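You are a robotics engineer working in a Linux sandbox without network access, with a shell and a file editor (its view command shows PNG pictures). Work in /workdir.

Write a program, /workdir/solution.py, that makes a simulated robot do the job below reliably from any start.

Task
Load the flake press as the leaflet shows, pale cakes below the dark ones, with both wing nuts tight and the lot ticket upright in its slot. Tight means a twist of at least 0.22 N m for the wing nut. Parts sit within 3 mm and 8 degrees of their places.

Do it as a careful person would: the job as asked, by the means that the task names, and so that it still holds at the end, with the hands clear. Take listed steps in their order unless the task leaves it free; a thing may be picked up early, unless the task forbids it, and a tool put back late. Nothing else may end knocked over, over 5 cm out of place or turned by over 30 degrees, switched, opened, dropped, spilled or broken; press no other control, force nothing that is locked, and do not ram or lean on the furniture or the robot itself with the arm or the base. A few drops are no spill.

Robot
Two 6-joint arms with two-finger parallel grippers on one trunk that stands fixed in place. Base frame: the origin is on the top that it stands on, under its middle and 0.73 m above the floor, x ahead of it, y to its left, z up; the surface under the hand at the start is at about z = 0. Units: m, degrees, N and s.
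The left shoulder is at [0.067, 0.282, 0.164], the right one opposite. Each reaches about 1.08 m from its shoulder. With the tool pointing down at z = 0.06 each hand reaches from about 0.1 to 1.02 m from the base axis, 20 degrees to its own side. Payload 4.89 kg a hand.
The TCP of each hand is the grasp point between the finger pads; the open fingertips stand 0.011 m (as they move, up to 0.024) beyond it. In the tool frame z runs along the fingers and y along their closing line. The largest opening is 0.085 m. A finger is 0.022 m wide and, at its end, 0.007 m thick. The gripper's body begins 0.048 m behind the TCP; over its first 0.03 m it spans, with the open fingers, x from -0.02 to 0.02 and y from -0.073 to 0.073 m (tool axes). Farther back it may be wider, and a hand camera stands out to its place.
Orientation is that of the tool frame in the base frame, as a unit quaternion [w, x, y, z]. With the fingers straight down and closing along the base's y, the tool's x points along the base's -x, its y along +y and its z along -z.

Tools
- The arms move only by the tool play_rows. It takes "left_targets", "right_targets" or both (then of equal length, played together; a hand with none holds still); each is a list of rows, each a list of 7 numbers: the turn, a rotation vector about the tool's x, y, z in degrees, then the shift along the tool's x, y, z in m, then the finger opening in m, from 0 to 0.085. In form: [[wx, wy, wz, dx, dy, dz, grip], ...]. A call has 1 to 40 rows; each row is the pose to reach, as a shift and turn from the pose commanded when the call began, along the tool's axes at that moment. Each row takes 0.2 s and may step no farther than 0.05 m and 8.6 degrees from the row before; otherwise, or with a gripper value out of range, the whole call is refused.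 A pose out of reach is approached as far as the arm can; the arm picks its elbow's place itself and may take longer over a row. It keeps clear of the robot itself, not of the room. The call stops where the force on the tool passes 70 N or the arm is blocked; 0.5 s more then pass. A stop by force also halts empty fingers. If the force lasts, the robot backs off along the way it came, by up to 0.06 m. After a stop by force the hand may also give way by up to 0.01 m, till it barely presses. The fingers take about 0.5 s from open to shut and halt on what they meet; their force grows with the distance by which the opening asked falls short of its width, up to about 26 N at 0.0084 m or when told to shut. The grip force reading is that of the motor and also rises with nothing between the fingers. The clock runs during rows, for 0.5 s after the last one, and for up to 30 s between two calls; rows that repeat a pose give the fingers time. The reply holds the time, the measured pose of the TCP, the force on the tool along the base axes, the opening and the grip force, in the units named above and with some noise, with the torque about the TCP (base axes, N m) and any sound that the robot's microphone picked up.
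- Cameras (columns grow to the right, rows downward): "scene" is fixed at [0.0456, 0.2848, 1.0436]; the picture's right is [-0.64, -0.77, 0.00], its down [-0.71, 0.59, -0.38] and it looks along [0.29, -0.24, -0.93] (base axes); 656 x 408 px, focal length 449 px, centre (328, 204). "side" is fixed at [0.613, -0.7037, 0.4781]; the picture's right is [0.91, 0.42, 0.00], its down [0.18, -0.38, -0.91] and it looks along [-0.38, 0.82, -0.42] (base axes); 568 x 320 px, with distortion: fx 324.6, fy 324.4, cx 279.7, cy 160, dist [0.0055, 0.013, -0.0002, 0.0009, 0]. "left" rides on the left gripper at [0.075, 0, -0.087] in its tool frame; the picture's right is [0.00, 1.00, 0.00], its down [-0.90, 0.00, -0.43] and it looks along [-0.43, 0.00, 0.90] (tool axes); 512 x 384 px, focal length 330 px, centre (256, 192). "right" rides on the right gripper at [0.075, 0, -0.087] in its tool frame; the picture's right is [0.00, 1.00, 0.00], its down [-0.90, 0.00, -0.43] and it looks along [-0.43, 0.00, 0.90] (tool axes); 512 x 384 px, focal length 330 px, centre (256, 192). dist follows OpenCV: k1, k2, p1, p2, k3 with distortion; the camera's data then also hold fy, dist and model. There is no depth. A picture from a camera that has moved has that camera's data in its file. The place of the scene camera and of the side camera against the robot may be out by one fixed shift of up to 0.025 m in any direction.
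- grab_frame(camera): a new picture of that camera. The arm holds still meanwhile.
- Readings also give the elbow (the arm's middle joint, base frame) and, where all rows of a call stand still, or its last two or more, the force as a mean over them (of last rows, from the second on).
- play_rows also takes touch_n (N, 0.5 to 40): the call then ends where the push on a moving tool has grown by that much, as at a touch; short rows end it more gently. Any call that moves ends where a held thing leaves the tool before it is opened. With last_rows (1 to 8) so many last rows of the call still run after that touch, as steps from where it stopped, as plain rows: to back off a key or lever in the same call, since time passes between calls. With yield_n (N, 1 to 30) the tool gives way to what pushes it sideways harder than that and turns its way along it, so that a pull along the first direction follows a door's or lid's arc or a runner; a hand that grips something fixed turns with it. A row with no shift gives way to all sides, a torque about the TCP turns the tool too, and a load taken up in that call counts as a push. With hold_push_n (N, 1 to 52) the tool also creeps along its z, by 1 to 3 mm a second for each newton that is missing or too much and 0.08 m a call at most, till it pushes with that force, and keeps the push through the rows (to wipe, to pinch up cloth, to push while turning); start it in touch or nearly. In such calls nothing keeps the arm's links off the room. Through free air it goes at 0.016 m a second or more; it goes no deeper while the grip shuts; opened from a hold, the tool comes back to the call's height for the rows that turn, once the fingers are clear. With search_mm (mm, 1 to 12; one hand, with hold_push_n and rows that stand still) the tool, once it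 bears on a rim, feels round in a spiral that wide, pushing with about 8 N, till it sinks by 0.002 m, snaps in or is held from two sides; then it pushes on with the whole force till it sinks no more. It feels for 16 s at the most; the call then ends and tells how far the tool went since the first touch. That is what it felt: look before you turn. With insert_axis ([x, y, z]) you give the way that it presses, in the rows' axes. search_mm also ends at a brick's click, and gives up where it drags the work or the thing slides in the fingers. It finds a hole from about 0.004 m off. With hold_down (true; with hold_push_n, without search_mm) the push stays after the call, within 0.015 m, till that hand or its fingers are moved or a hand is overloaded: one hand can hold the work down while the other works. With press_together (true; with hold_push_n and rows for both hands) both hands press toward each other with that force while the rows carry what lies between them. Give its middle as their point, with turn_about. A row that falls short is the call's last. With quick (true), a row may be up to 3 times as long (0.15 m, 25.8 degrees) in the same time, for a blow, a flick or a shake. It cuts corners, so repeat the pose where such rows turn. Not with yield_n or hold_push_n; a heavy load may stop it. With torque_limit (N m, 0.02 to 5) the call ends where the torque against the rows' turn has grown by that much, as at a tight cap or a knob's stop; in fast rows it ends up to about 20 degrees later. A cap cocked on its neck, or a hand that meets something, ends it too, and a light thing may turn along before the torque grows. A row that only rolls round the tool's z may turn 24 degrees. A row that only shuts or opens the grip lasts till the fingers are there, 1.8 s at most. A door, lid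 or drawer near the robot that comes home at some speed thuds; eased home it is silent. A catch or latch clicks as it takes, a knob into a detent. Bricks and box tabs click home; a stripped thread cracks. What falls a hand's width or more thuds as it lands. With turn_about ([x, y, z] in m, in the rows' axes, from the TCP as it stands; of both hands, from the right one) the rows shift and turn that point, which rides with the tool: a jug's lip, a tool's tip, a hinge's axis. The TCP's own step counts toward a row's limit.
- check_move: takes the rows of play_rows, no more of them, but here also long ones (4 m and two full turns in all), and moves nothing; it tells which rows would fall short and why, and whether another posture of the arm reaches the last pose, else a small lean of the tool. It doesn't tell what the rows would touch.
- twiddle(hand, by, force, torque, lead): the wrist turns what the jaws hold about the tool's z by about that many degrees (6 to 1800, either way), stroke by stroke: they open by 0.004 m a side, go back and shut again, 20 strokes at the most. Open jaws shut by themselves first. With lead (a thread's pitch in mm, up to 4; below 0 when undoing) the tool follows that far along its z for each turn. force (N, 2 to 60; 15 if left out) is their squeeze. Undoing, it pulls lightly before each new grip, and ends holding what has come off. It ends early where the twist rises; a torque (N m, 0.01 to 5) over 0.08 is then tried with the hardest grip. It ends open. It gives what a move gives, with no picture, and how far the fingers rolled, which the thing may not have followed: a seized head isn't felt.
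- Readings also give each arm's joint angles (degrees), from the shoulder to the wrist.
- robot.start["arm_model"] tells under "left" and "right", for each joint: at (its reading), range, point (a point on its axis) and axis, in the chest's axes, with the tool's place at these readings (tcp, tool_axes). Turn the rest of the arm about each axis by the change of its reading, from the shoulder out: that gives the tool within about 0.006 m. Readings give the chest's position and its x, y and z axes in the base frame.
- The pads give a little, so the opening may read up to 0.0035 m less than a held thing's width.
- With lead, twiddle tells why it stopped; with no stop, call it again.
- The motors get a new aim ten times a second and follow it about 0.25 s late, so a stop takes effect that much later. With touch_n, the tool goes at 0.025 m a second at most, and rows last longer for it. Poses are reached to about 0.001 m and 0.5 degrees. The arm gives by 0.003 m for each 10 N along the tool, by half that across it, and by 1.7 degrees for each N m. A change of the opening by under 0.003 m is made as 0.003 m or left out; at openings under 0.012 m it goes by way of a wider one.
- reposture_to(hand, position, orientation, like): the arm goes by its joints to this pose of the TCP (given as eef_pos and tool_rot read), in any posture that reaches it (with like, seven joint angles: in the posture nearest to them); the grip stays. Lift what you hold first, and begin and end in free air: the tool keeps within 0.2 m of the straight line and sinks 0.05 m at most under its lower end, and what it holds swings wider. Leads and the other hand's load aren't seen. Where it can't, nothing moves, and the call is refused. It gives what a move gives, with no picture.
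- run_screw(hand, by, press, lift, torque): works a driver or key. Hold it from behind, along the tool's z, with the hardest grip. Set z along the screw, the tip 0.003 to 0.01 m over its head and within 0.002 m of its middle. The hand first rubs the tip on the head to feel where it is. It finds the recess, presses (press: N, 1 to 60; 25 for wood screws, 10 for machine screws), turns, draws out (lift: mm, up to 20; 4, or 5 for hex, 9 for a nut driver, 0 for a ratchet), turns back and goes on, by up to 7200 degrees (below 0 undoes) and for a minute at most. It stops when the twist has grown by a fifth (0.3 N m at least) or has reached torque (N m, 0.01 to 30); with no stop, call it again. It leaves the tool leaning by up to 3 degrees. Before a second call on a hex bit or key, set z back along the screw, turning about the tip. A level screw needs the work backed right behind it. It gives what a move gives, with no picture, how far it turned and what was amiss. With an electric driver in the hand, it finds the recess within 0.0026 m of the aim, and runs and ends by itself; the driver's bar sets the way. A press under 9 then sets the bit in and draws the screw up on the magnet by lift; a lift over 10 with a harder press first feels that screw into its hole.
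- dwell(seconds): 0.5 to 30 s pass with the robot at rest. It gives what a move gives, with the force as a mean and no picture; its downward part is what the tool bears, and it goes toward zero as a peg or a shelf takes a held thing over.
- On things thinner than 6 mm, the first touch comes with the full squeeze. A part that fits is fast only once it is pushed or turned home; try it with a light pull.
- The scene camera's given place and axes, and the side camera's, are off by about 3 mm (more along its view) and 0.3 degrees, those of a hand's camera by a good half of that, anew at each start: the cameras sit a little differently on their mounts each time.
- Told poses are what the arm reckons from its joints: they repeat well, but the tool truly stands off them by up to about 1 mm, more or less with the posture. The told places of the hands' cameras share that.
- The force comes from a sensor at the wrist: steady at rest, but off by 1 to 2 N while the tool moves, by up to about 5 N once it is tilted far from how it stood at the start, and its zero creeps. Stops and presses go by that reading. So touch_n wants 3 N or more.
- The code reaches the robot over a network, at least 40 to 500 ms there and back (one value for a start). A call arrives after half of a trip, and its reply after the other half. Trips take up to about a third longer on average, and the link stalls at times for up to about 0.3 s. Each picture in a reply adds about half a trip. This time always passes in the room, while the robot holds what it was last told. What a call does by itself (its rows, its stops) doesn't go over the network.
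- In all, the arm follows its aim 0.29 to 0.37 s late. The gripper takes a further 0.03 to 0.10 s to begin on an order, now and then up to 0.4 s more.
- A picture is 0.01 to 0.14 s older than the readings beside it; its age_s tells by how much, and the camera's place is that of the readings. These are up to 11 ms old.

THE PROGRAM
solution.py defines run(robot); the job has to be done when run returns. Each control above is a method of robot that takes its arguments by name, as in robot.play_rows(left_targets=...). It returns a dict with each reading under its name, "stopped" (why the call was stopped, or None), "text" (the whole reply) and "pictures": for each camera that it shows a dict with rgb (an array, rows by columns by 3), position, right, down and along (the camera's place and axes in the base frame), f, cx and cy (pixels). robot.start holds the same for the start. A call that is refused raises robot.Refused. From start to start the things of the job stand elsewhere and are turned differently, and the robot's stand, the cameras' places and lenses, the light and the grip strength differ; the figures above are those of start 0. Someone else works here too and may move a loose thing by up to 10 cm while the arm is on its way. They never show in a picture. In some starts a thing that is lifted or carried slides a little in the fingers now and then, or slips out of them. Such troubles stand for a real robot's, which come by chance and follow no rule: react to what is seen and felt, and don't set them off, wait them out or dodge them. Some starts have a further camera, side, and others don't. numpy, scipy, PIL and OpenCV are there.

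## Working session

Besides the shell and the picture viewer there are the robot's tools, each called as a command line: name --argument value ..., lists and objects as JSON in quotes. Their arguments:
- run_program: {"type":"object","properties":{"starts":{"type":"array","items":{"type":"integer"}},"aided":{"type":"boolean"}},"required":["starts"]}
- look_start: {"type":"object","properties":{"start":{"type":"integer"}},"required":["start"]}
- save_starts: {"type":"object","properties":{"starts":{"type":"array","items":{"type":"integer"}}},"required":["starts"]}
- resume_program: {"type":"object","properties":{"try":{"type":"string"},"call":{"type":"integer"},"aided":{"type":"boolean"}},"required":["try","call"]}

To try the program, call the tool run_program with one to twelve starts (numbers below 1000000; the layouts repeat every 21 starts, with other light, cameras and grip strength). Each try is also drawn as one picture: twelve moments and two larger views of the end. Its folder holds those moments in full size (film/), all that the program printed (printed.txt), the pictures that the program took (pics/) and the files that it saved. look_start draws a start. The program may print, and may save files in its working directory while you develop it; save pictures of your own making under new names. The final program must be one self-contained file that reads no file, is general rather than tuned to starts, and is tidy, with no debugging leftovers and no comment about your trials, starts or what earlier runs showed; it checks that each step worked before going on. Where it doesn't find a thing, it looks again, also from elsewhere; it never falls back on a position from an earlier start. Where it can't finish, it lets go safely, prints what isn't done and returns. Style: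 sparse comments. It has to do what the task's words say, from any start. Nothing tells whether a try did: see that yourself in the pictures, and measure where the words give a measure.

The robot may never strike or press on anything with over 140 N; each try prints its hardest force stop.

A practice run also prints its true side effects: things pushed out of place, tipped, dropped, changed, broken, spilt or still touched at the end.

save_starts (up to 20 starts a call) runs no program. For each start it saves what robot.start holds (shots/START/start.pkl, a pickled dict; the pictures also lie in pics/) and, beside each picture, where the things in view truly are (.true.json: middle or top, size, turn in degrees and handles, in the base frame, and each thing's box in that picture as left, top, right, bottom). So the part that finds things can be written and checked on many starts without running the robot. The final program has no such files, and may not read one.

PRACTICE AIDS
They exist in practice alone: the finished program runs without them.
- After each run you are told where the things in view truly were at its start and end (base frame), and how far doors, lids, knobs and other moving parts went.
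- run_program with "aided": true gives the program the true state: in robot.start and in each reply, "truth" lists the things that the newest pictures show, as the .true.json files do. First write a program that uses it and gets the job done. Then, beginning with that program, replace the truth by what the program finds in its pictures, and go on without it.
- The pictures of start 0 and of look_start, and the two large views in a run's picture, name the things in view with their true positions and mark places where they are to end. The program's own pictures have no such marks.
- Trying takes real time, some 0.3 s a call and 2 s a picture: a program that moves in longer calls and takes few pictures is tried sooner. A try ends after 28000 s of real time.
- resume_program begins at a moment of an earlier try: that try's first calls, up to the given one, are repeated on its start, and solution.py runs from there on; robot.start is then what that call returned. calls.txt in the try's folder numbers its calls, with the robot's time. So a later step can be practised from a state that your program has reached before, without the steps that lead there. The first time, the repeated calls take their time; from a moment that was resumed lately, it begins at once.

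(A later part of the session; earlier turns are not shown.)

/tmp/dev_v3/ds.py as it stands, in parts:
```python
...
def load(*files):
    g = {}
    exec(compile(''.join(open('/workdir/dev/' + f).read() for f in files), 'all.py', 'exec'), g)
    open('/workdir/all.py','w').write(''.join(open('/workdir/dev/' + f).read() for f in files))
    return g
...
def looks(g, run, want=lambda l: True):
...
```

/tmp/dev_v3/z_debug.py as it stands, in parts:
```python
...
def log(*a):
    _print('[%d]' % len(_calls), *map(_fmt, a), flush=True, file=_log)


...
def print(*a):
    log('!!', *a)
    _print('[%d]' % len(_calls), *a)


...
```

run_program --starts '[7011,7012,7013,7014,7015,7016,7017,7018,7019,7020]'

```text
start 7011: the program ran to its end; ended at 2001 s after 998 calls; force stops 0; side effects: none; picture: runs/070_start7011/film.png
truly, at the start (base frame, m): press bed middle [0.319, 0.088, 0.065], turned 3.0 degrees; pale leaf cake middle [0.223, 0.422, 0.019], turned -90.0 degrees; dark leaf cake middle [0.301, 0.452, 0.019], turned -8.0 degrees; parting plate middle [0.314, -0.037, 0.023], turned -94.0 degrees; follower block middle [0.397, 0.45, 0.025], turned -90.0 degrees; die spring middle [0.272, 0.265, 0.024], turned 178.0 degrees; pale leaf cake middle [0.195, 0.313, 0.018], turned 137.0 degrees; dark leaf cake middle [0.315, 0.365, 0.019], turned -85.0 degrees; parting plate middle [0.308, -0.121, 0.023], turned -94.0 degrees; follower block middle [0.428, 0.314, 0.025], turned -41.0 degrees; die spring middle [0.365, 0.287, 0.024], turned 90.0 degrees; yoke bar middle [0.404, -0.117, 0.017], turned -72.0 degrees; lot ticket middle [0.306, -0.186, 0.036], turned 176.0 degrees; wing nut middle [0.231, -0.131, 0.022], turned 124.0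 degrees; wing nut middle [0.213, -0.184, 0.022], turned -47.0 degrees; flake press leaflet middle [0.612, 0.111, 0.133], turned -90.0 degrees
truly, at the end (base frame, m): press bed middle [0.319, 0.088, 0.065], turned 3.0 degrees; pale leaf cake middle [0.354, 0.09, 0.026], turned -177.0 degrees; dark leaf cake middle [0.356, 0.09, 0.047], turned -87.0 degrees; parting plate middle [0.284, 0.087, 0.036], turned -87.0 degrees; follower block middle [0.355, 0.09, 0.069], turned -88.0 degrees; die spring middle [0.23, 0.082, 0.108], turned -171.0 degrees; pale leaf cake middle [0.283, 0.086, 0.026], turned -87.0 degrees; dark leaf cake middle [0.284, 0.086, 0.047], turned -87.0 degrees; parting plate middle [0.355, 0.09, 0.036], turned -87.0 degrees; follower block middle [0.283, 0.086, 0.069], turned -87.0 degrees; die spring middle [0.409, 0.092, 0.108], turned 58.0 degrees; yoke bar middle [0.318, 0.088, 0.089], turned -177.0 degrees; lot ticket middle [0.306, -0.186, 0.036], turned 176.0 degrees; wing nut middle [0.231, -0.131, 0.022], turned 124.0 degrees; wing nut middle [0.213, -0.184, 0.022], turned -47.0 degrees; filter flannel middle [0.425, -0.353, 0.02], its own corners [[0.413, -0.358, 0.001], [0.348, -0.44, 0.01], [0.378, -0.441, 0.041], [0.547, -0.291, 0.001]], 26% lying open
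[114] Setback: the pale cake has slipped out of the fingers.
[243] Setback: the parting plate has slipped out of the fingers.
[319] Setback: the parting plate has slipped out of the fingers.
[387] Setback: the fingers missed the parting plate.
[452] Setback: the hand did not get to where it was going.
[612] Setback: the dark cake has slipped out of the fingers.
[734] Setback: the follower block has slipped out of the fingers.
[902] Setback: the die spring has slipped out of the fingers.
[998] Not done: 2 x wing nut not in place, 1 x lot ticket not in place, wing nuts not tight

start 7012: the program ran to its end; ended at 1546 s after 904 calls; force stops 0; side effects: none; picture: runs/070_start7012/film.png
truly, at the start (base frame, m): press bed middle [0.315, -0.015, 0.065], turned -90.0 degrees; pale leaf cake middle [0.209, 0.293, 0.019], turned 145.0 degrees; dark leaf cake middle [0.315, 0.3, 0.019], turned -95.0 degrees; parting plate middle [0.317, -0.192, 0.023], turned -91.0 degrees; follower block middle [0.409, 0.319, 0.025], turned -179.0 degrees; die spring middle [0.454, 0.133, 0.009], turned -89.0 degrees; pale leaf cake middle [0.233, 0.215, 0.019], turned -85.0 degrees; dark leaf cake middle [0.315, 0.215, 0.019], turned -85.0 degrees; parting plate middle [0.316, -0.277, 0.023], turned -91.0 degrees; follower block middle [0.385, 0.192, 0.025], turned -165.0 degrees; die spring middle [0.218, 0.148, 0.024], turned 145.0 degrees; yoke bar middle [0.404, -0.258, 0.017], turned -91.0 degrees; lot ticket middle [0.318, -0.342, 0.036], turned 179.0 degrees; wing nut middle [0.213, -0.202, 0.022], turned 11.0 degrees; wing nut middle [0.225, -0.275, 0.022], turned -137.0 degrees; flake press leaflet middle [0.579, 0.102, 0.133], turned -89.0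 degrees
truly, at the end (base frame, m): press bed middle [0.315, -0.015, 0.065], turned -90.0 degrees; pale leaf cake middle [0.316, -0.05, 0.026], turned -90.0 degrees; dark leaf cake middle [0.316, -0.05, 0.047], turned -180.0 degrees; parting plate middle [0.316, -0.051, 0.036], turned -90.0 degrees; follower block middle [0.316, -0.051, 0.069], turned 90.0 degrees; die spring middle [0.315, 0.074, 0.108], turned -99.0 degrees; pale leaf cake middle [0.315, 0.022, 0.026], turned -180.0 degrees; dark leaf cake middle [0.315, 0.022, 0.047], turned -180.0 degrees; parting plate middle [0.316, 0.021, 0.036], turned -90.0 degrees; follower block middle [0.316, 0.021, 0.069], turned 90.0 degrees; die spring middle [0.317, -0.104, 0.108], turned 141.0 degrees; yoke bar middle [0.316, -0.015, 0.089], turned -90.0 degrees; lot ticket middle [0.318, -0.342, 0.036], turned 179.0 degrees; wing nut middle [0.315, 0.074, 0.132], turned -62.0 degrees; wing nut middle [0.316, -0.104, 0.132], turned 174.0 degrees; filter flannel middle [0.425, -0.503, 0.02], its own corners [[0.413, -0.508, 0.001], [0.348, -0.59, 0.01], [0.378, -0.591, 0.041], [0.547, -0.441, 0.001]], 26% lying open
[185] Setback: the parting plate has slipped out of the fingers.
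[343] Setback: the follower block has slipped out of the fingers.
[471] Setback: the yoke bar has slipped out of the fingers.
[772] Setback: the wing nut has slipped out of the fingers.
[904] Not done: 1 x lot ticket not in place, wing nuts not tight

start 7013: the program ran to its end; ended at 1941 s after 1050 calls; force stops 0; side effects: none; picture: runs/070_start7013/film.png
truly, at the start (base frame, m): press bed middle [0.355, -0.043, 0.065], turned 17.0 degrees; pale leaf cake middle [0.233, 0.3, 0.019], turned -95.0 degrees; dark leaf cake middle [0.202, 0.113, 0.019], turned -77.0 degrees; parting plate middle [0.312, -0.185, 0.023], turned -90.0 degrees; follower block middle [0.397, 0.3, 0.025], turned -90.0 degrees; die spring middle [0.292, 0.128, 0.024], turned -77.0 degrees; pale leaf cake middle [0.233, 0.215, 0.019], turned -85.0 degrees; dark leaf cake middle [0.309, 0.307, 0.019], turned 66.0 degrees; parting plate middle [0.312, -0.27, 0.023], turned -90.0 degrees; follower block middle [0.414, 0.221, 0.025], turned -167.0 degrees; die spring middle [0.367, 0.155, 0.024], turned 57.0 degrees; yoke bar middle [0.412, -0.286, 0.017], turned -99.0 degrees; lot ticket middle [0.315, -0.335, 0.036], turned 180.0 degrees; wing nut middle [0.233, -0.19, 0.022], turned 90.0 degrees; wing nut middle [0.251, -0.282, 0.022], turned -38.0 degrees; flake press leaflet middle [0.608, 0.013, 0.133], turned -92.0 degrees
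truly, at the end (base frame, m): press bed middle [0.355, -0.043, 0.065], turned 17.0 degrees; pale leaf cake middle [0.321, -0.053, 0.026], turned -73.0 degrees; dark leaf cake middle [0.32, -0.054, 0.047], turned 17.0 degrees; parting plate middle [0.319, -0.053, 0.036], turned 17.0 degrees; follower block middle [0.319, -0.053, 0.069], turned 17.0 degrees; die spring middle [0.44, -0.017, 0.108], turned -20.0 degrees; pale leaf cake middle [0.39, -0.032, 0.026], turned -73.0 degrees; dark leaf cake middle [0.388, -0.032, 0.047], turned 107.0 degrees; parting plate middle [0.389, -0.032, 0.036], turned -163.0 degrees; follower block middle [0.389, -0.032, 0.069], turned -163.0 degrees; die spring middle [0.27, -0.07, 0.108], turned 18.0 degrees; yoke bar middle [0.354, -0.043, 0.089], turned -163.0 degrees; lot ticket middle [0.315, -0.335, 0.036], turned 180.0 degrees; wing nut middle [0.44, -0.016, 0.132], turned 3.0 degrees; wing nut middle [0.269, -0.069, 0.132], turned -91.0 degrees; filter flannel middle [0.425, -0.503, 0.02], its own corners [[0.413, -0.508, 0.001], [0.348, -0.59, 0.01], [0.378, -0.591, 0.041], [0.547, -0.441, 0.001]], 26% lying open
[116] Setback: the pale cake has slipped out of the fingers.
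[245] Setback: the parting plate has slipped out of the fingers.
[405] Setback: the follower block has slipped out of the fingers.
[601] Setback: the die spring has slipped out of the fingers.
[757] Setback: the wing nut has slipped out of the fingers.
[841] Setback: the wing nut has slipped out of the fingers.
[1050] Not done: 1 x lot ticket not in place, wing nuts not tight

start 7014: the program ran to its end; ended at 1065 s after 516 calls; force stops 0; side effects: none; picture: runs/070_start7014/film.png
truly, at the start (base frame, m): press bed middle [0.279, 0.089, 0.065], turned -25.0 degrees; pale leaf cake middle [0.233, 0.4, 0.019], turned -95.0 degrees; dark leaf cake middle [0.315, 0.4, 0.019], turned -95.0 degrees; parting plate middle [0.312, -0.085, 0.023], turned -90.0 degrees; follower block middle [0.412, 0.4, 0.025], turned 1.0 degrees; die spring middle [0.236, 0.253, 0.024], turned 8.0 degrees; pale leaf cake middle [0.196, 0.327, 0.018], turned 27.0 degrees; dark leaf cake middle [0.315, 0.315, 0.019], turned -85.0 degrees; parting plate middle [0.312, -0.17, 0.023], turned -90.0 degrees; follower block middle [0.419, 0.24, 0.025], turned 105.0 degrees; die spring middle [0.32, 0.222, 0.024], turned -129.0 degrees; yoke bar middle [0.422, -0.193, 0.017], turned 109.0 degrees; lot ticket middle [0.315, -0.235, 0.036], turned -180.0 degrees; wing nut middle [0.233, -0.09, 0.022], turned 90.0 degrees; wing nut middle [0.177, -0.186, 0.007], turned 88.0 degrees; flake press leaflet middle [0.587, 0.046, 0.133], turned -91.0 degrees
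truly, at the end (base frame, m): press bed middle [0.279, 0.089, 0.065], turned -25.0 degrees; pale leaf cake middle [0.246, 0.104, 0.026], turned -115.0 degrees; dark leaf cake middle [0.315, 0.4, 0.019], turned -95.0 degrees; parting plate middle [0.312, -0.085, 0.023], turned -90.0 degrees; follower block middle [0.412, 0.4, 0.025], turned 1.0 degrees; die spring middle [0.236, 0.253, 0.024], turned 7.0 degrees; pale leaf cake middle [0.313, 0.074, 0.026], turned -115.0 degrees; dark leaf cake middle [0.315, 0.315, 0.019], turned -85.0 degrees; parting plate middle [0.314, 0.077, 0.037], turned -160.0 degrees; follower block middle [0.419, 0.24, 0.025], turned 105.0 degrees; die spring middle [0.32, 0.222, 0.024], turned -129.0 degrees; yoke bar middle [0.422, -0.193, 0.017], turned 109.0 degrees; lot ticket middle [0.315, -0.235, 0.036], turned -180.0 degrees; wing nut middle [0.233, -0.09, 0.022], turned 90.0 degrees; wing nut middle [0.177, -0.186, 0.007], turned 88.0 degrees; filter flannel middle [0.425, -0.403, 0.02], its own corners [[0.413, -0.408, 0.001], [0.348, -0.49, 0.01], [0.378, -0.491, 0.041], [0.548, -0.341, 0.001]], 26% lying open
[188] Setback: the parting plate has slipped out of the fingers.
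[221] Setback: no hand can take the parting plate.
[279] Setback: no hand can take the parting plate.
[337] Setback: no hand can take the parting plate.
[395] Setback: no hand can take the parting plate.
[453] Setback: no hand can take the parting plate.
[511] Setback: no hand can take the parting plate.
[516] Not done: 2 x parting plate not in place, 2 x dark cake not in place, 2 x follower block not in place, 1 x yoke bar not in place, 2 x die spring not in place, 2 x wing nut not in place, 1 x lot ticket not in place, wing nuts not tight

start 7015: the program ran to its end; ended at 1689 s after 1049 calls; force stops 0; side effects: none; picture: runs/070_start7015/film.png
truly, at the start (base frame, m): press bed middle [0.315, -0.027, 0.065], turned -14.0 degrees; pale leaf cake middle [0.196, 0.306, 0.018], turned -69.0 degrees; dark leaf cake middle [0.202, 0.139, 0.019], turned -130.0 degrees; parting plate middle [0.312, -0.185, 0.023], turned -90.0 degrees; follower block middle [0.44, 0.241, 0.023], turned -56.0 degrees; die spring middle [0.299, 0.13, 0.024], turned -152.0 degrees; pale leaf cake middle [0.352, 0.31, 0.019], turned -102.0 degrees; dark leaf cake middle [0.315, 0.215, 0.019], turned -85.0 degrees; parting plate middle [0.312, -0.27, 0.023], turned -90.0 degrees; follower block middle [0.424, 0.151, 0.025], turned -61.0 degrees; die spring middle [0.224, 0.213, 0.024], turned 79.0 degrees; yoke bar middle [0.4, -0.25, 0.017], turned -90.0 degrees; lot ticket middle [0.315, -0.335, 0.036], turned 180.0 degrees; wing nut middle [0.266, -0.343, 0.022], turned -17.0 degrees; wing nut middle [0.225, -0.192, 0.022], turned -91.0 degrees; flake press leaflet middle [0.604, 0.054, 0.133], turned -90.0 degrees
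truly, at the end (base frame, m): press bed middle [0.315, -0.027, 0.065], turned -15.0 degrees; pale leaf cake middle [0.35, -0.036, 0.026], turned 165.0 degrees; dark leaf cake middle [0.281, -0.018, 0.047], turned -105.0 degrees; parting plate middle [0.28, -0.017, 0.036], turned -14.0 degrees; follower block middle [0.35, -0.036, 0.069], turned -104.0 degrees; die spring middle [0.401, -0.05, 0.108], turned -168.0 degrees; pale leaf cake middle [0.28, -0.017, 0.026], turned -105.0 degrees; dark leaf cake middle [0.35, -0.035, 0.047], turned -105.0 degrees; parting plate middle [0.349, -0.036, 0.036], turned 165.0 degrees; follower block middle [0.28, -0.017, 0.069], turned -105.0 degrees; die spring middle [0.23, -0.004, 0.108], turned 35.0 degrees; yoke bar middle [0.316, -0.027, 0.089], turned 166.0 degrees; lot ticket middle [0.305, -0.063, 0.043], turned 166.0 degrees; wing nut middle [0.401, -0.049, 0.132], turned 3.0 degrees; wing nut middle [0.229, -0.004, 0.132], turned -170.0 degrees; filter flannel middle [0.425, -0.503, 0.02], its own corners [[0.413, -0.508, 0.001], [0.348, -0.59, 0.01], [0.378, -0.591, 0.041], [0.547, -0.441, 0.001]], 26% lying open
[186] Setback: the parting plate has slipped out of the fingers.
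[290] Setback: the dark cake does not show in its place.
[407] Setback: the follower block has slipped out of the fingers.
[451] Setback: the hand did not get to where it was going.
[602] Setback: the die spring has slipped out of the fingers.
[689] Setback: the wing nut has been moved.
[898] Setback: the lot ticket has slipped out of the fingers.
[1049] The press is loaded.

start 7016: the program ran to its end; ended at 1415 s after 771 calls; force stops 0; side effects: none; picture: runs/070_start7016/film.png
truly, at the start (base frame, m): press bed middle [0.335, -0.021, 0.065], turned 32.0 degrees; pale leaf cake middle [0.233, 0.319, 0.019], turned 114.0 degrees; dark leaf cake middle [0.315, 0.3, 0.019], turned -95.0 degrees; parting plate middle [0.312, -0.185, 0.023], turned -90.0 degrees; follower block middle [0.397, 0.3, 0.025], turned -90.0 degrees; die spring middle [0.22, 0.122, 0.024], turned -151.0 degrees; pale leaf cake middle [0.222, 0.218, 0.019], turned -118.0 degrees; dark leaf cake middle [0.315, 0.215, 0.019], turned -85.0 degrees; parting plate middle [0.312, -0.27, 0.023], turned -90.0 degrees; follower block middle [0.428, 0.223, 0.025], turned 167.0 degrees; die spring middle [0.386, 0.133, 0.024], turned 3.0 degrees; yoke bar middle [0.4, -0.25, 0.017], turned -90.0 degrees; lot ticket middle [0.315, -0.335, 0.036], turned 180.0 degrees; wing nut middle [0.21, -0.205, 0.022], turned 175.0 degrees; wing nut middle [0.215, -0.249, 0.022], turned 53.0 degrees; flake press leaflet middle [0.61, -0.024, 0.133], turned -92.0 degrees
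truly, at the end (base frame, m): press bed middle [0.335, -0.021, 0.065], turned 32.0 degrees; pale leaf cake middle [0.305, -0.039, 0.026], turned -148.0 degrees; dark leaf cake middle [0.366, -0.003, 0.047], turned -59.0 degrees; parting plate middle [0.305, -0.04, 0.036], turned -59.0 degrees; follower block middle [0.367, -0.002, 0.069], turned -58.0 degrees; die spring middle [0.362, -0.452, 0.009], turned -62.0 degrees; pale leaf cake middle [0.366, -0.002, 0.026], turned -148.0 degrees; dark leaf cake middle [0.305, -0.04, 0.047], turned -58.0 degrees; parting plate middle [0.367, -0.003, 0.036], turned -149.0 degrees; follower block middle [0.304, -0.039, 0.069], turned -148.0 degrees; die spring middle [0.412, 0.026, 0.108], turned -4.0 degrees; yoke bar middle [0.335, -0.021, 0.089], turned -149.0 degrees; lot ticket middle [0.315, -0.335, 0.036], turned 180.0 degrees; wing nut middle [0.21, -0.205, 0.022], turned 175.0 degrees; wing nut middle [0.215, -0.249, 0.022], turned 53.0 degrees; filter flannel middle [0.425, -0.503, 0.02], its own corners [[0.413, -0.508, 0.001], [0.348, -0.59, 0.01], [0.378, -0.591, 0.041], [0.548, -0.442, 0.001]], 26% lying open
[116] Setback: the pale cake has slipped out of the fingers.
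[371] Setback: the follower block has slipped out of the fingers.
[566] Setback: the die spring has slipped out of the fingers.
[610] Setback: the hand did not get to where it was going.
[624] Setback: the die spring has slipped out of the fingers.
[660] Setback: no die spring is in sight.
[696] Setback: no die spring is in sight.
[732] Setback: no die spring is in sight.
[768] Setback: no die spring is in sight.
[771] Not done: 1 x die spring not in place, 2 x wing nut not in place, 1 x lot ticket not in place, wing nuts not tight

start 7017: the program ran to its end; ended at 2088 s after 1134 calls; force stops 0; side effects: none; picture: runs/070_start7017/film.png
truly, at the start (base frame, m): press bed middle [0.275, -0.016, 0.065], turned 157.0 degrees; pale leaf cake middle [0.205, 0.318, 0.019], turned -15.0 degrees; dark leaf cake middle [0.315, 0.3, 0.019], turned -95.0 degrees; parting plate middle [0.312, -0.185, 0.023], turned -90.0 degrees; follower block middle [0.397, 0.3, 0.025], turned -90.0 degrees; die spring middle [0.326, 0.152, 0.024], turned 75.0 degrees; pale leaf cake middle [0.202, 0.164, 0.019], turned 135.0 degrees; dark leaf cake middle [0.315, 0.215, 0.019], turned -85.0 degrees; parting plate middle [0.312, -0.27, 0.023], turned -90.0 degrees; follower block middle [0.397, 0.215, 0.025], turned -90.0 degrees; die spring middle [0.217, 0.231, 0.024], turned 151.0 degrees; yoke bar middle [0.4, -0.25, 0.017], turned -90.0 degrees; lot ticket middle [0.315, -0.335, 0.036], turned 180.0 degrees; wing nut middle [0.233, -0.19, 0.022], turned 90.0 degrees; wing nut middle [0.237, -0.322, 0.022], turned -39.0 degrees; flake press leaflet middle [0.594, 0.049, 0.133], turned -85.0 degrees
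truly, at the end (base frame, m): press bed middle [0.275, -0.016, 0.065], turned 157.0 degrees; pale leaf cake middle [0.241, -0.002, 0.026], turned -23.0 degrees; dark leaf cake middle [0.308, -0.03, 0.047], turned -113.0 degrees; parting plate middle [0.308, -0.03, 0.036], turned -113.0 degrees; follower block middle [0.308, -0.031, 0.069], turned -113.0 degrees; die spring middle [0.192, 0.019, 0.108], turned 122.0 degrees; pale leaf cake middle [0.307, -0.03, 0.026], turned 157.0 degrees; dark leaf cake middle [0.242, -0.002, 0.047], turned -113.0 degrees; parting plate middle [0.241, -0.002, 0.036], turned 67.0 degrees; follower block middle [0.241, -0.002, 0.069], turned -113.0 degrees; die spring middle [0.357, -0.051, 0.108], turned 135.0 degrees; yoke bar middle [0.274, -0.016, 0.089], turned -22.0 degrees; lot ticket middle [0.315, -0.335, 0.036], turned 180.0 degrees; wing nut middle [0.192, 0.018, 0.132], turned -148.0 degrees; wing nut middle [0.357, -0.051, 0.132], turned 0.0 degrees; filter flannel middle [0.425, -0.503, 0.02], its own corners [[0.413, -0.508, 0.001], [0.348, -0.59, 0.01], [0.378, -0.591, 0.041], [0.547, -0.441, 0.001]], 26% lying open
[159] Setback: the parting plate has slipped out of the fingers.
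[410] Setback: the yoke bar has slipped out of the fingers.
[471] Setback: the yoke bar has slipped out of the fingers.
[613] Setback: the die spring has slipped out of the fingers.
[866] Setback: the wing nut has slipped out of the fingers.
[981] Setback: the wing nut has slipped out of the fingers.
[1134] Not done: 1 x lot ticket not in place, wing nuts not tight

start 7018: the program ran to its end; ended at 1874 s after 1126 calls; force stops 0; side effects: none; picture: runs/070_start7018/film.png
truly, at the start (base frame, m): press bed middle [0.357, 0.109, 0.065], turned 176.0 degrees; pale leaf cake middle [0.316, 0.304, 0.019], turned -18.0 degrees; dark leaf cake middle [0.336, 0.4, 0.019], turned 129.0 degrees; parting plate middle [0.312, -0.085, 0.023], turned -90.0 degrees; follower block middle [0.428, 0.392, 0.025], turned -11.0 degrees; die spring middle [0.399, 0.244, 0.024], turned -144.0 degrees; pale leaf cake middle [0.204, 0.22, 0.019], turned 148.0 degrees; dark leaf cake middle [0.228, 0.311, 0.019], turned 22.0 degrees; parting plate middle [0.312, -0.17, 0.023], turned -90.0 degrees; follower block middle [0.397, 0.315, 0.025], turned -90.0 degrees; die spring middle [0.326, 0.187, 0.009], turned -179.0 degrees; yoke bar middle [0.428, -0.177, 0.017], turned 87.0 degrees; lot ticket middle [0.315, -0.235, 0.036], turned 180.0 degrees; wing nut middle [0.255, -0.106, 0.022], turned -98.0 degrees; wing nut middle [0.374, -0.238, 0.022], turned 52.0 degrees; flake press leaflet middle [0.583, 0.082, 0.133], turned -91.0 degrees
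truly, at the end (base frame, m): press bed middle [0.356, 0.108, 0.065], turned 176.0 degrees; pale leaf cake middle [0.32, 0.112, 0.026], turned -4.0 degrees; dark leaf cake middle [0.393, 0.105, 0.047], turned 176.0 degrees; parting plate middle [0.32, 0.11, 0.036], turned -94.0 degrees; follower block middle [0.393, 0.106, 0.069], turned -4.0 degrees; die spring middle [0.267, 0.114, 0.108], turned 56.0 degrees; pale leaf cake middle [0.392, 0.105, 0.026], turned 86.0 degrees; dark leaf cake middle [0.32, 0.111, 0.047], turned 86.0 degrees; parting plate middle [0.393, 0.105, 0.036], turned -4.0 degrees; follower block middle [0.321, 0.111, 0.069], turned 176.0 degrees; die spring middle [0.446, 0.102, 0.108], turned 138.0 degrees; yoke bar middle [0.356, 0.108, 0.089], turned -4.0 degrees; lot ticket middle [0.359, 0.146, 0.043], turned 176.0 degrees; wing nut middle [0.268, 0.114, 0.132], turned -152.0 degrees; wing nut middle [0.445, 0.102, 0.132], turned -54.0 degrees; filter flannel middle [0.425, -0.403, 0.02], its own corners [[0.413, -0.408, 0.001], [0.348, -0.49, 0.01], [0.378, -0.491, 0.041], [0.547, -0.341, 0.001]], 26% lying open
[50] Setback: the fingers met something on their way to the pale cake.
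[183] Setback: the parting plate has slipped out of the fingers.
[240] Setback: the parting plate has slipped out of the fingers.
[380] Setback: the dark cake has slipped out of the fingers.
[808] Setback: the wing nut has slipped out of the fingers.
[1063] Setback: the lot ticket has slipped out of the fingers.
[1126] The press is loaded.

start 7019: the program ran to its end; ended at 2544 s after 1230 calls; force stops 0; side effects: none; picture: runs/070_start7019/film.png
truly, at the start (base frame, m): press bed middle [0.263, -0.002, 0.065], turned -26.0 degrees; pale leaf cake middle [0.219, 0.334, 0.019], turned -150.0 degrees; dark leaf cake middle [0.312, 0.311, 0.019], turned -94.0 degrees; parting plate middle [0.312, -0.185, 0.023], turned -90.0 degrees; follower block middle [0.422, 0.307, 0.025], turned -159.0 degrees; die spring middle [0.227, 0.152, 0.024], turned 155.0 degrees; pale leaf cake middle [0.236, 0.259, 0.019], turned -2.0 degrees; dark leaf cake middle [0.313, 0.226, 0.019], turned -84.0 degrees; parting plate middle [0.312, -0.27, 0.023], turned -90.0 degrees; follower block middle [0.319, 0.151, 0.025], turned 126.0 degrees; die spring middle [0.392, 0.165, 0.024], turned 12.0 degrees; yoke bar middle [0.436, -0.193, 0.015], turned 98.0 degrees; lot ticket middle [0.315, -0.335, 0.036], turned 180.0 degrees; wing nut middle [0.23, -0.308, 0.022], turned 125.0 degrees; wing nut middle [0.219, -0.25, 0.022], turned 18.0 degrees; flake press leaflet middle [0.607, -0.027, 0.133], turned -93.0 degrees
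truly, at the end (base frame, m): press bed middle [0.263, -0.002, 0.065], turned -26.0 degrees; pale leaf cake middle [0.23, 0.013, 0.026], turned -116.0 degrees; dark leaf cake middle [0.296, -0.018, 0.047], turned -116.0 degrees; parting plate middle [0.231, 0.015, 0.036], turned -116.0 degrees; follower block middle [0.296, -0.018, 0.069], turned 154.0 degrees; die spring middle [0.184, 0.037, 0.108], turned 125.0 degrees; pale leaf cake middle [0.296, -0.018, 0.026], turned -116.0 degrees; dark leaf cake middle [0.232, 0.014, 0.047], turned -26.0 degrees; parting plate middle [0.296, -0.018, 0.036], turned 154.0 degrees; follower block middle [0.232, 0.014, 0.069], turned -26.0 degrees; die spring middle [0.343, -0.041, 0.108], turned -4.0 degrees; yoke bar middle [0.264, -0.002, 0.089], turned 154.0 degrees; lot ticket middle [0.315, -0.335, 0.036], turned 180.0 degrees; wing nut middle [0.267, -0.14, 0.016], turned 109.0 degrees; wing nut middle [0.309, -0.14, 0.016], turned 99.0 degrees; filter flannel middle [0.425, -0.503, 0.02], its own corners [[0.413, -0.508, 0.001], [0.348, -0.59, 0.01], [0.378, -0.591, 0.041], [0.547, -0.441, 0.001]], 26% lying open
[243] Setback: the dark cake has been moved.
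[304] Setback: the dark cake has slipped out of the fingers.
[433] Setback: the follower block has slipped out of the fingers.
[490] Setback: the follower block has slipped out of the fingers.
[741] Setback: the wing nut has slipped out of the fingers.
[824] Setback: the wing nut has slipped out of the fingers.
[905] Setback: the wing nut is not where it was seen.
[974] Setback: the fingers missed the wing nut.
[1058] Setback: the wing nut is not where it was seen.
[1127] Setback: the fingers missed the wing nut.
[1225] Setback: the wing nut has slipped out of the fingers.
[1230] Not done: 2 x wing nut not in place, 1 x lot ticket not in place, wing nuts not tight

start 7020: the program ran to its end; ended at 2110 s after 1145 calls; force stops 0; side effects: none; picture: runs/070_start7020/film.png
truly, at the start (base frame, m): press bed middle [0.338, -0.063, 0.065], turned -90.0 degrees; pale leaf cake middle [0.218, 0.241, 0.019], turned 0.0 degrees; dark leaf cake middle [0.315, 0.25, 0.019], turned -95.0 degrees; parting plate middle [0.312, -0.235, 0.023], turned -90.0 degrees; follower block middle [0.44, 0.24, 0.022], turned 103.0 degrees; die spring middle [0.282, 0.069, 0.024], turned 80.0 degrees; pale leaf cake middle [0.234, 0.146, 0.019], turned 110.0 degrees; dark leaf cake middle [0.328, 0.176, 0.019], turned -57.0 degrees; parting plate middle [0.312, -0.32, 0.023], turned -90.0 degrees; follower block middle [0.422, 0.117, 0.025], turned -144.0 degrees; die spring middle [0.334, 0.093, 0.024], turned 27.0 degrees; yoke bar middle [0.4, -0.3, 0.017], turned -90.0 degrees; lot ticket middle [0.315, -0.385, 0.036], turned 180.0 degrees; wing nut middle [0.203, -0.385, 0.022], turned 66.0 degrees; wing nut middle [0.171, -0.312, 0.007], turned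 -87.0 degrees; flake press leaflet middle [0.585, -0.094, 0.133], turned -91.0 degrees
truly, at the end (base frame, m): press bed middle [0.337, -0.063, 0.065], turned -90.0 degrees; pale leaf cake middle [0.337, -0.028, 0.026], turned -90.0 degrees; dark leaf cake middle [0.337, -0.028, 0.047], turned -90.0 degrees; parting plate middle [0.337, -0.099, 0.036], turned 0.0 degrees; follower block middle [0.337, -0.1, 0.069], turned 0.0 degrees; die spring middle [0.337, -0.153, 0.108], turned 65.0 degrees; pale leaf cake middle [0.336, -0.1, 0.026], turned -90.0 degrees; dark leaf cake middle [0.337, -0.099, 0.047], turned -90.0 degrees; parting plate middle [0.337, -0.027, 0.036], turned 90.0 degrees; follower block middle [0.336, -0.027, 0.069], turned -180.0 degrees; die spring middle [0.338, 0.026, 0.108], turned 19.0 degrees; yoke bar middle [0.336, -0.063, 0.089], turned 90.0 degrees; lot ticket middle [0.3, -0.063, 0.043], turned 91.0 degrees; wing nut middle [0.337, 0.026, 0.132], turned 6.0 degrees; wing nut middle [0.337, -0.152, 0.132], turned -6.0 degrees; filter flannel middle [0.425, -0.553, 0.02], its own corners [[0.413, -0.558, 0.001], [0.348, -0.64, 0.01], [0.378, -0.641, 0.041], [0.548, -0.491, 0.001]], 26% lying open
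[129] Setback: the parting plate has slipped out of the fingers.
[257] Setback: the dark cake has slipped out of the fingers.
[301] Setback: the dark cake is not where it was seen.
[359] Setback: the dark cake is not where it was seen.
[839] Setback: the wing nut has slipped out of the fingers.
[863] Setback: no wing nut is in sight.
[1000] Setback: the lot ticket has slipped out of the fingers.
[1059] Setback: the lot ticket has slipped out of the fingers.
[1145] The press is loaded.
```

```bash
cd /workdir; cat runs/070_*/log.txt | grep -c INJECTED; python3 - <<'E'
import glob,re
for f in sorted(glob.glob('runs/070_*/log.txt')):
    L=[l.rstrip() for l in open(f) if not re.search('press left|press right|seated\?|survey|press check|pre-grasp',l)]
    for i,l in enumerate(L):
        if re.search('Setback: the (.* has slipped|fingers missed|hand did not)',l) and not any('INJECTED' in x for x in L[max(0,i-4):i]):
            j=max(k for k in range(i) if 'inspect' in L[k])
            print(f[14:18]); print('\n'.join('   '+x[:150] for x in L[j:i+1]))
E
```

```text
35
7011
   [303]   inspect 3 (<[370.0, 194.8, 2.5] yaw 120.1 tilt 0.0> 0.9626)
   [303]   grasp 13.12 <[370.0, 194.8, 22.2] yaw 120.1 tilt 180.0> 0.05
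   [313]   gripped 0.0501 32.8 [-0.0, 0.2, 0.7]
   [314] == parting plate parting plate
   [317]   hold [-0.0, -0.2, -0.1] [-0.3, 0.0, 0.5] (1.166 1.174) 0.2644
   [319]   STOP stopped in row 15 (left hand): the held thing left the tool; the commanded pose is now the measured one
   [319] !! Setback: the parting plate has slipped out of the fingers.
7011
   [377]   inspect 3 (<[369.7, 97.8, 55.4] yaw 165.9 tilt 54.0> 0.4239)
   [377]   grasp 104.2 <[364.9, 79.2, 72.7] yaw 76.1 tilt 132.0> 0.05
   [387]   gripped 0.0429 2 [1.3, -0.5, 1.0]
   [387] !! Setback: the fingers missed the parting plate.
7011
   [445]   inspect 3 (<[369.2, 101.0, 54.4] yaw 165.9 tilt 61.5> 0.371)
   [445]   grasp 38.09 <[358.8, 123.5, 90.2] yaw 173.6 tilt 148.1> 0.005
   [451]   gripped 0.0057 31.9 [0.5, -0.3, 1.5]
   [452] == parting plate parting plate
   [452]   staging 13.5 <[371.0, 195.0, 21.7] yaw 150.0 tilt 54.0> <[369.9, 224.0, 55.4] yaw 159.6 tilt 141.1>
   [452] !! Setback: the hand did not get to where it was going.
7011
   [601]   inspect 3 (<[330.8, 428.7, 19.0] yaw -7.0 tilt 0.0> 0.6978)
   [601]   grasp 70.92 <[329.2, 415.7, 44.8] yaw 83.0 tilt 153.0> 0.05
   [611]   gripped 0.0501 32.5 [0.2, 0.2, -0.2]
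   [612]   STOP stopped in row 3 (left hand): the held thing left the tool; the commanded pose is now the measured one
   [612] !! Setback: the dark cake has slipped out of the fingers.
7013
   [232]   inspect 3 (<[311.0, -184.6, 22.5] yaw 90.0 tilt 0.0> 0.937)
   [232]   grasp 0.6218 <[311.0, -184.6, 38.6] yaw 180.0 tilt 180.0> 0.05
   [242]   gripped 0.05 29.9 [-0.3, -0.2, 0.1]
   [243] == parting plate parting plate
   [245]   STOP stopped in row 6 (right hand): the held thing left the tool; the commanded pose is now the measured one
   [245]   SOUND heard: thud
   [245] !! Setback: the parting plate has slipped out of the fingers.
7013
   [829]   inspect 3 (<[232.2, -189.7, 21.5] yaw 89.8 tilt 0.0> 0.7844)
   [829]   grasp 1.695 <[232.2, -189.7, 36.9] yaw -90.2 tilt 180.0> 0.018
   [838]   gripped 0.0181 30.3 [-0.0, 0.1, 0.1]
   [839] == wing nut wing nut
   [841]   STOP stopped in row 10 (right hand): the held thing left the tool; the commanded pose is now the measured one
   [841]   SOUND heard: thud
   [841] !! Setback: the wing nut has slipped out of the fingers.
7015
   [440]   inspect 3 (<[265.5, -27.7, 76.1] yaw 31.1 tilt 17.6> 0.7244)
   [440]   grasp 6.583 <[269.1, -25.6, 89.5] yaw -148.9 tilt 162.4> 0.05
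   [450]   gripped 0.0499 39.8 [0.1, 0.4, 0.2]
   [451] == follower block follower block
   [451] !! Setback: the hand did not get to where it was going.
7016
   [600]   inspect 3 (<[254.4, -39.0, 31.1] yaw -6.7 tilt 1.6> 0.7568)
   [600]   grasp 72.66 <[243.0, -30.9, 63.0] yaw -36.9 tilt 165.0> 0.01797
   [609]   gripped 0.0176 40.6 [-0.5, 0.8, 0.3]
   [610] == die spring die spring
   [610] !! Setback: the hand did not get to where it was going.
7016
   [600]   inspect 3 (<[254.4, -39.0, 31.1] yaw -6.7 tilt 1.6> 0.7568)
   [600]   grasp 72.66 <[243.0, -30.9, 63.0] yaw -36.9 tilt 165.0> 0.01797
   [609]   gripped 0.0176 40.6 [-0.5, 0.8, 0.3]
   [610] == die spring die spring
   [610] !! Setback: the hand did not get to where it was going.
   [616]   STOP stopped in row 1 (right hand): the held thing left the tool; the commanded pose is now the measured one
   [624] !! Setback: the die spring has slipped out of the fingers.
7017
   [399]   inspect 3 (<[399.5, -249.2, 17.0] yaw 90.0 tilt 0.0> 0.8386)
   [399]   grasp 4.508 <[399.5, -267.2, 36.9] yaw -90.0 tilt 180.0> 0.028
   [409]   gripped 0.0281 30.1 [0.1, 0.1, -0.2]
   [410]   STOP stopped in row 3 (right hand): the held thing left the tool; the commanded pose is now the measured one
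   [410] !! Setback: the yoke bar has slipped out of the fingers.
7017
   [969]   inspect 3 (<[375.8, -209.5, 21.5] yaw -150.4 tilt 0.0> 0.7757)
   [969]   grasp 1.376 <[375.8, -209.5, 36.9] yaw -150.4 tilt 180.0> 0.018
   [978]   gripped 0.018 31 [-0.1, 0.4, 0.5]
   [979] == wing nut wing nut
   [981]   STOP stopped in row 23 (right hand): the held thing left the tool; the commanded pose is now the measured one
   [981] !! Setback: the wing nut has slipped out of the fingers.
7018
   [227]   inspect 3 (<[383.3, -9.6, 2.5] yaw 92.9 tilt 0.0> 0.9045)
   [227]   grasp 13.57 <[383.3, -9.6, 22.2] yaw -87.1 tilt 180.0> 0.05
   [237]   gripped 0.0501 35.4 [-0.4, 0.2, 0.6]
   [238] == parting plate parting plate
   [240]   STOP stopped in row 17 (right hand): the held thing left the tool; the commanded pose is now the measured one
   [240] !! Setback: the parting plate has slipped out of the fingers.
7019
   [477]   inspect 3 (<[294.9, 138.0, 36.0] yaw 176.3 tilt 90.0> 0.9129)
   [477]   grasp 48.86 <[295.4, 145.6, 50.8] yaw 86.3 tilt 153.0> 0.05
   [487]   gripped 0.0499 20.6 [-0.6, -0.3, -0.6]
   [488] == follower block follower block
   [488]   staging 12.9 <[290.0, 186.0, 25.0] yaw -120.0 tilt 180.0> <[302.3, 178.9, 32.3] yaw 150.0 tilt 117.0>
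   [490]   STOP stopped in row 5 (left hand): the held thing left the tool; the commanded pose is now the measured one
   [490] !! Setback: the follower block has slipped out of the fingers.
7019
   [812]   inspect 3 (<[254.2, -229.2, 21.5] yaw -179.5 tilt 0.0> 0.785)
   [812]   grasp 1.276 <[254.2, -229.2, 36.9] yaw -179.5 tilt 180.0> 0.018
   [821]   gripped 0.0179 21.7 [0.4, 0.2, 0.4]
   [822] == wing nut wing nut
   [824]   STOP stopped in row 24 (right hand): the held thing left the tool; the commanded pose is now the measured one
   [824]   SOUND heard: thud
   [824] !! Setback: the wing nut has slipped out of the fingers.
7019
   [963]   inspect 3 (<[325.9, -150.0, 18.5] yaw 75.8 tilt 122.8> 0.8168)
   [963]   grasp 83.35 <[342.1, -154.4, 41.2] yaw -13.7 tilt 135.0> 0.01535
   [970]   ground [-0.4, 0.0, 2.1] [1.2, -0.2, 0.4]
   [974]   gripped 0 17.8 [-0.4, 0.4, -1.2]
   [974] !! Setback: the fingers missed the wing nut.
7019
   [1116]   inspect 3 (<[316.5, -147.9, 18.4] yaw 81.9 tilt 123.6> 0.8558)
   [1116]   grasp 85.15 <[332.8, -150.3, 41.6] yaw -8.2 tilt 135.0> 0.01535
   [1123]   ground [-0.2, 0.2, 2.3] [1.3, 0.1, 0.4]
   [1127]   gripped 0 17.6 [-1.3, -0.2, -1.4]
   [1127] !! Setback: the fingers missed the wing nut.
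7019
   [1212]   inspect 3 (<[305.5, -139.6, 15.6] yaw 99.5 tilt 146.7> 0.8037)
   [1212]   grasp 244.4 <[297.8, -132.9, 36.5] yaw -165.1 tilt 154.7> 0.0358
   [1218]   ground [0.1, 0.0, 5.7] [1.3, 0.0, -0.8]
   [1224]   gripped 0.0378 19.4 [1.4, -0.8, -3.8]
   [1225]   STOP stopped in row 3 (right hand): the held thing left the tool; the commanded pose is now the measured one
   [1225] !! Setback: the wing nut has slipped out of the fingers.
7020
   [993]   inspect 3 (<[314.4, -384.6, 36.0] yaw 0.2 tilt 0.0> 0.7159)
   [993]   top [0.0, -0.0, 1.0]
   [993]   grasp 8.504 <[314.4, -384.6, 75.4] yaw -179.8 tilt 180.0> 0.004
   [999]   gripped 0.004 27.3 [0.1, 0.1, 0.4]
   [1000]   STOP stopped in row 3 (right hand): the held thing left the tool; the commanded pose is now the measured one
   [1000] !! Setback: the lot ticket has slipped out of the fingers.<stdin>:3: SyntaxWarning: invalid escape sequence '\?'
```

```bash
cd /workdir && python3 - <<'E'
import pickle,numpy as np,cv2
L=pickle.load(open('runs/070_start7014/looks.pkl','rb'))
ims=[cv2.imdecode(l['pic']['rgb'],1)[...,::-1] for l in L if 188<l['call']<=221 and l['tag']=='inspect'][:3]
L=pickle.load(open('runs/070_start7019/looks.pkl','rb'))
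ims+=[cv2.imdecode(l['pic']['rgb'],1)[...,::-1] for l in L if 905<l['call']<=974 and l['tag'] in('inspect','fetch')][-3:]
cv2.imwrite('/tmp/m.png',np.vstack([np.hstack(ims[:3]),np.hstack(ims[3:6])]))
E
```

```text
(no output)
```

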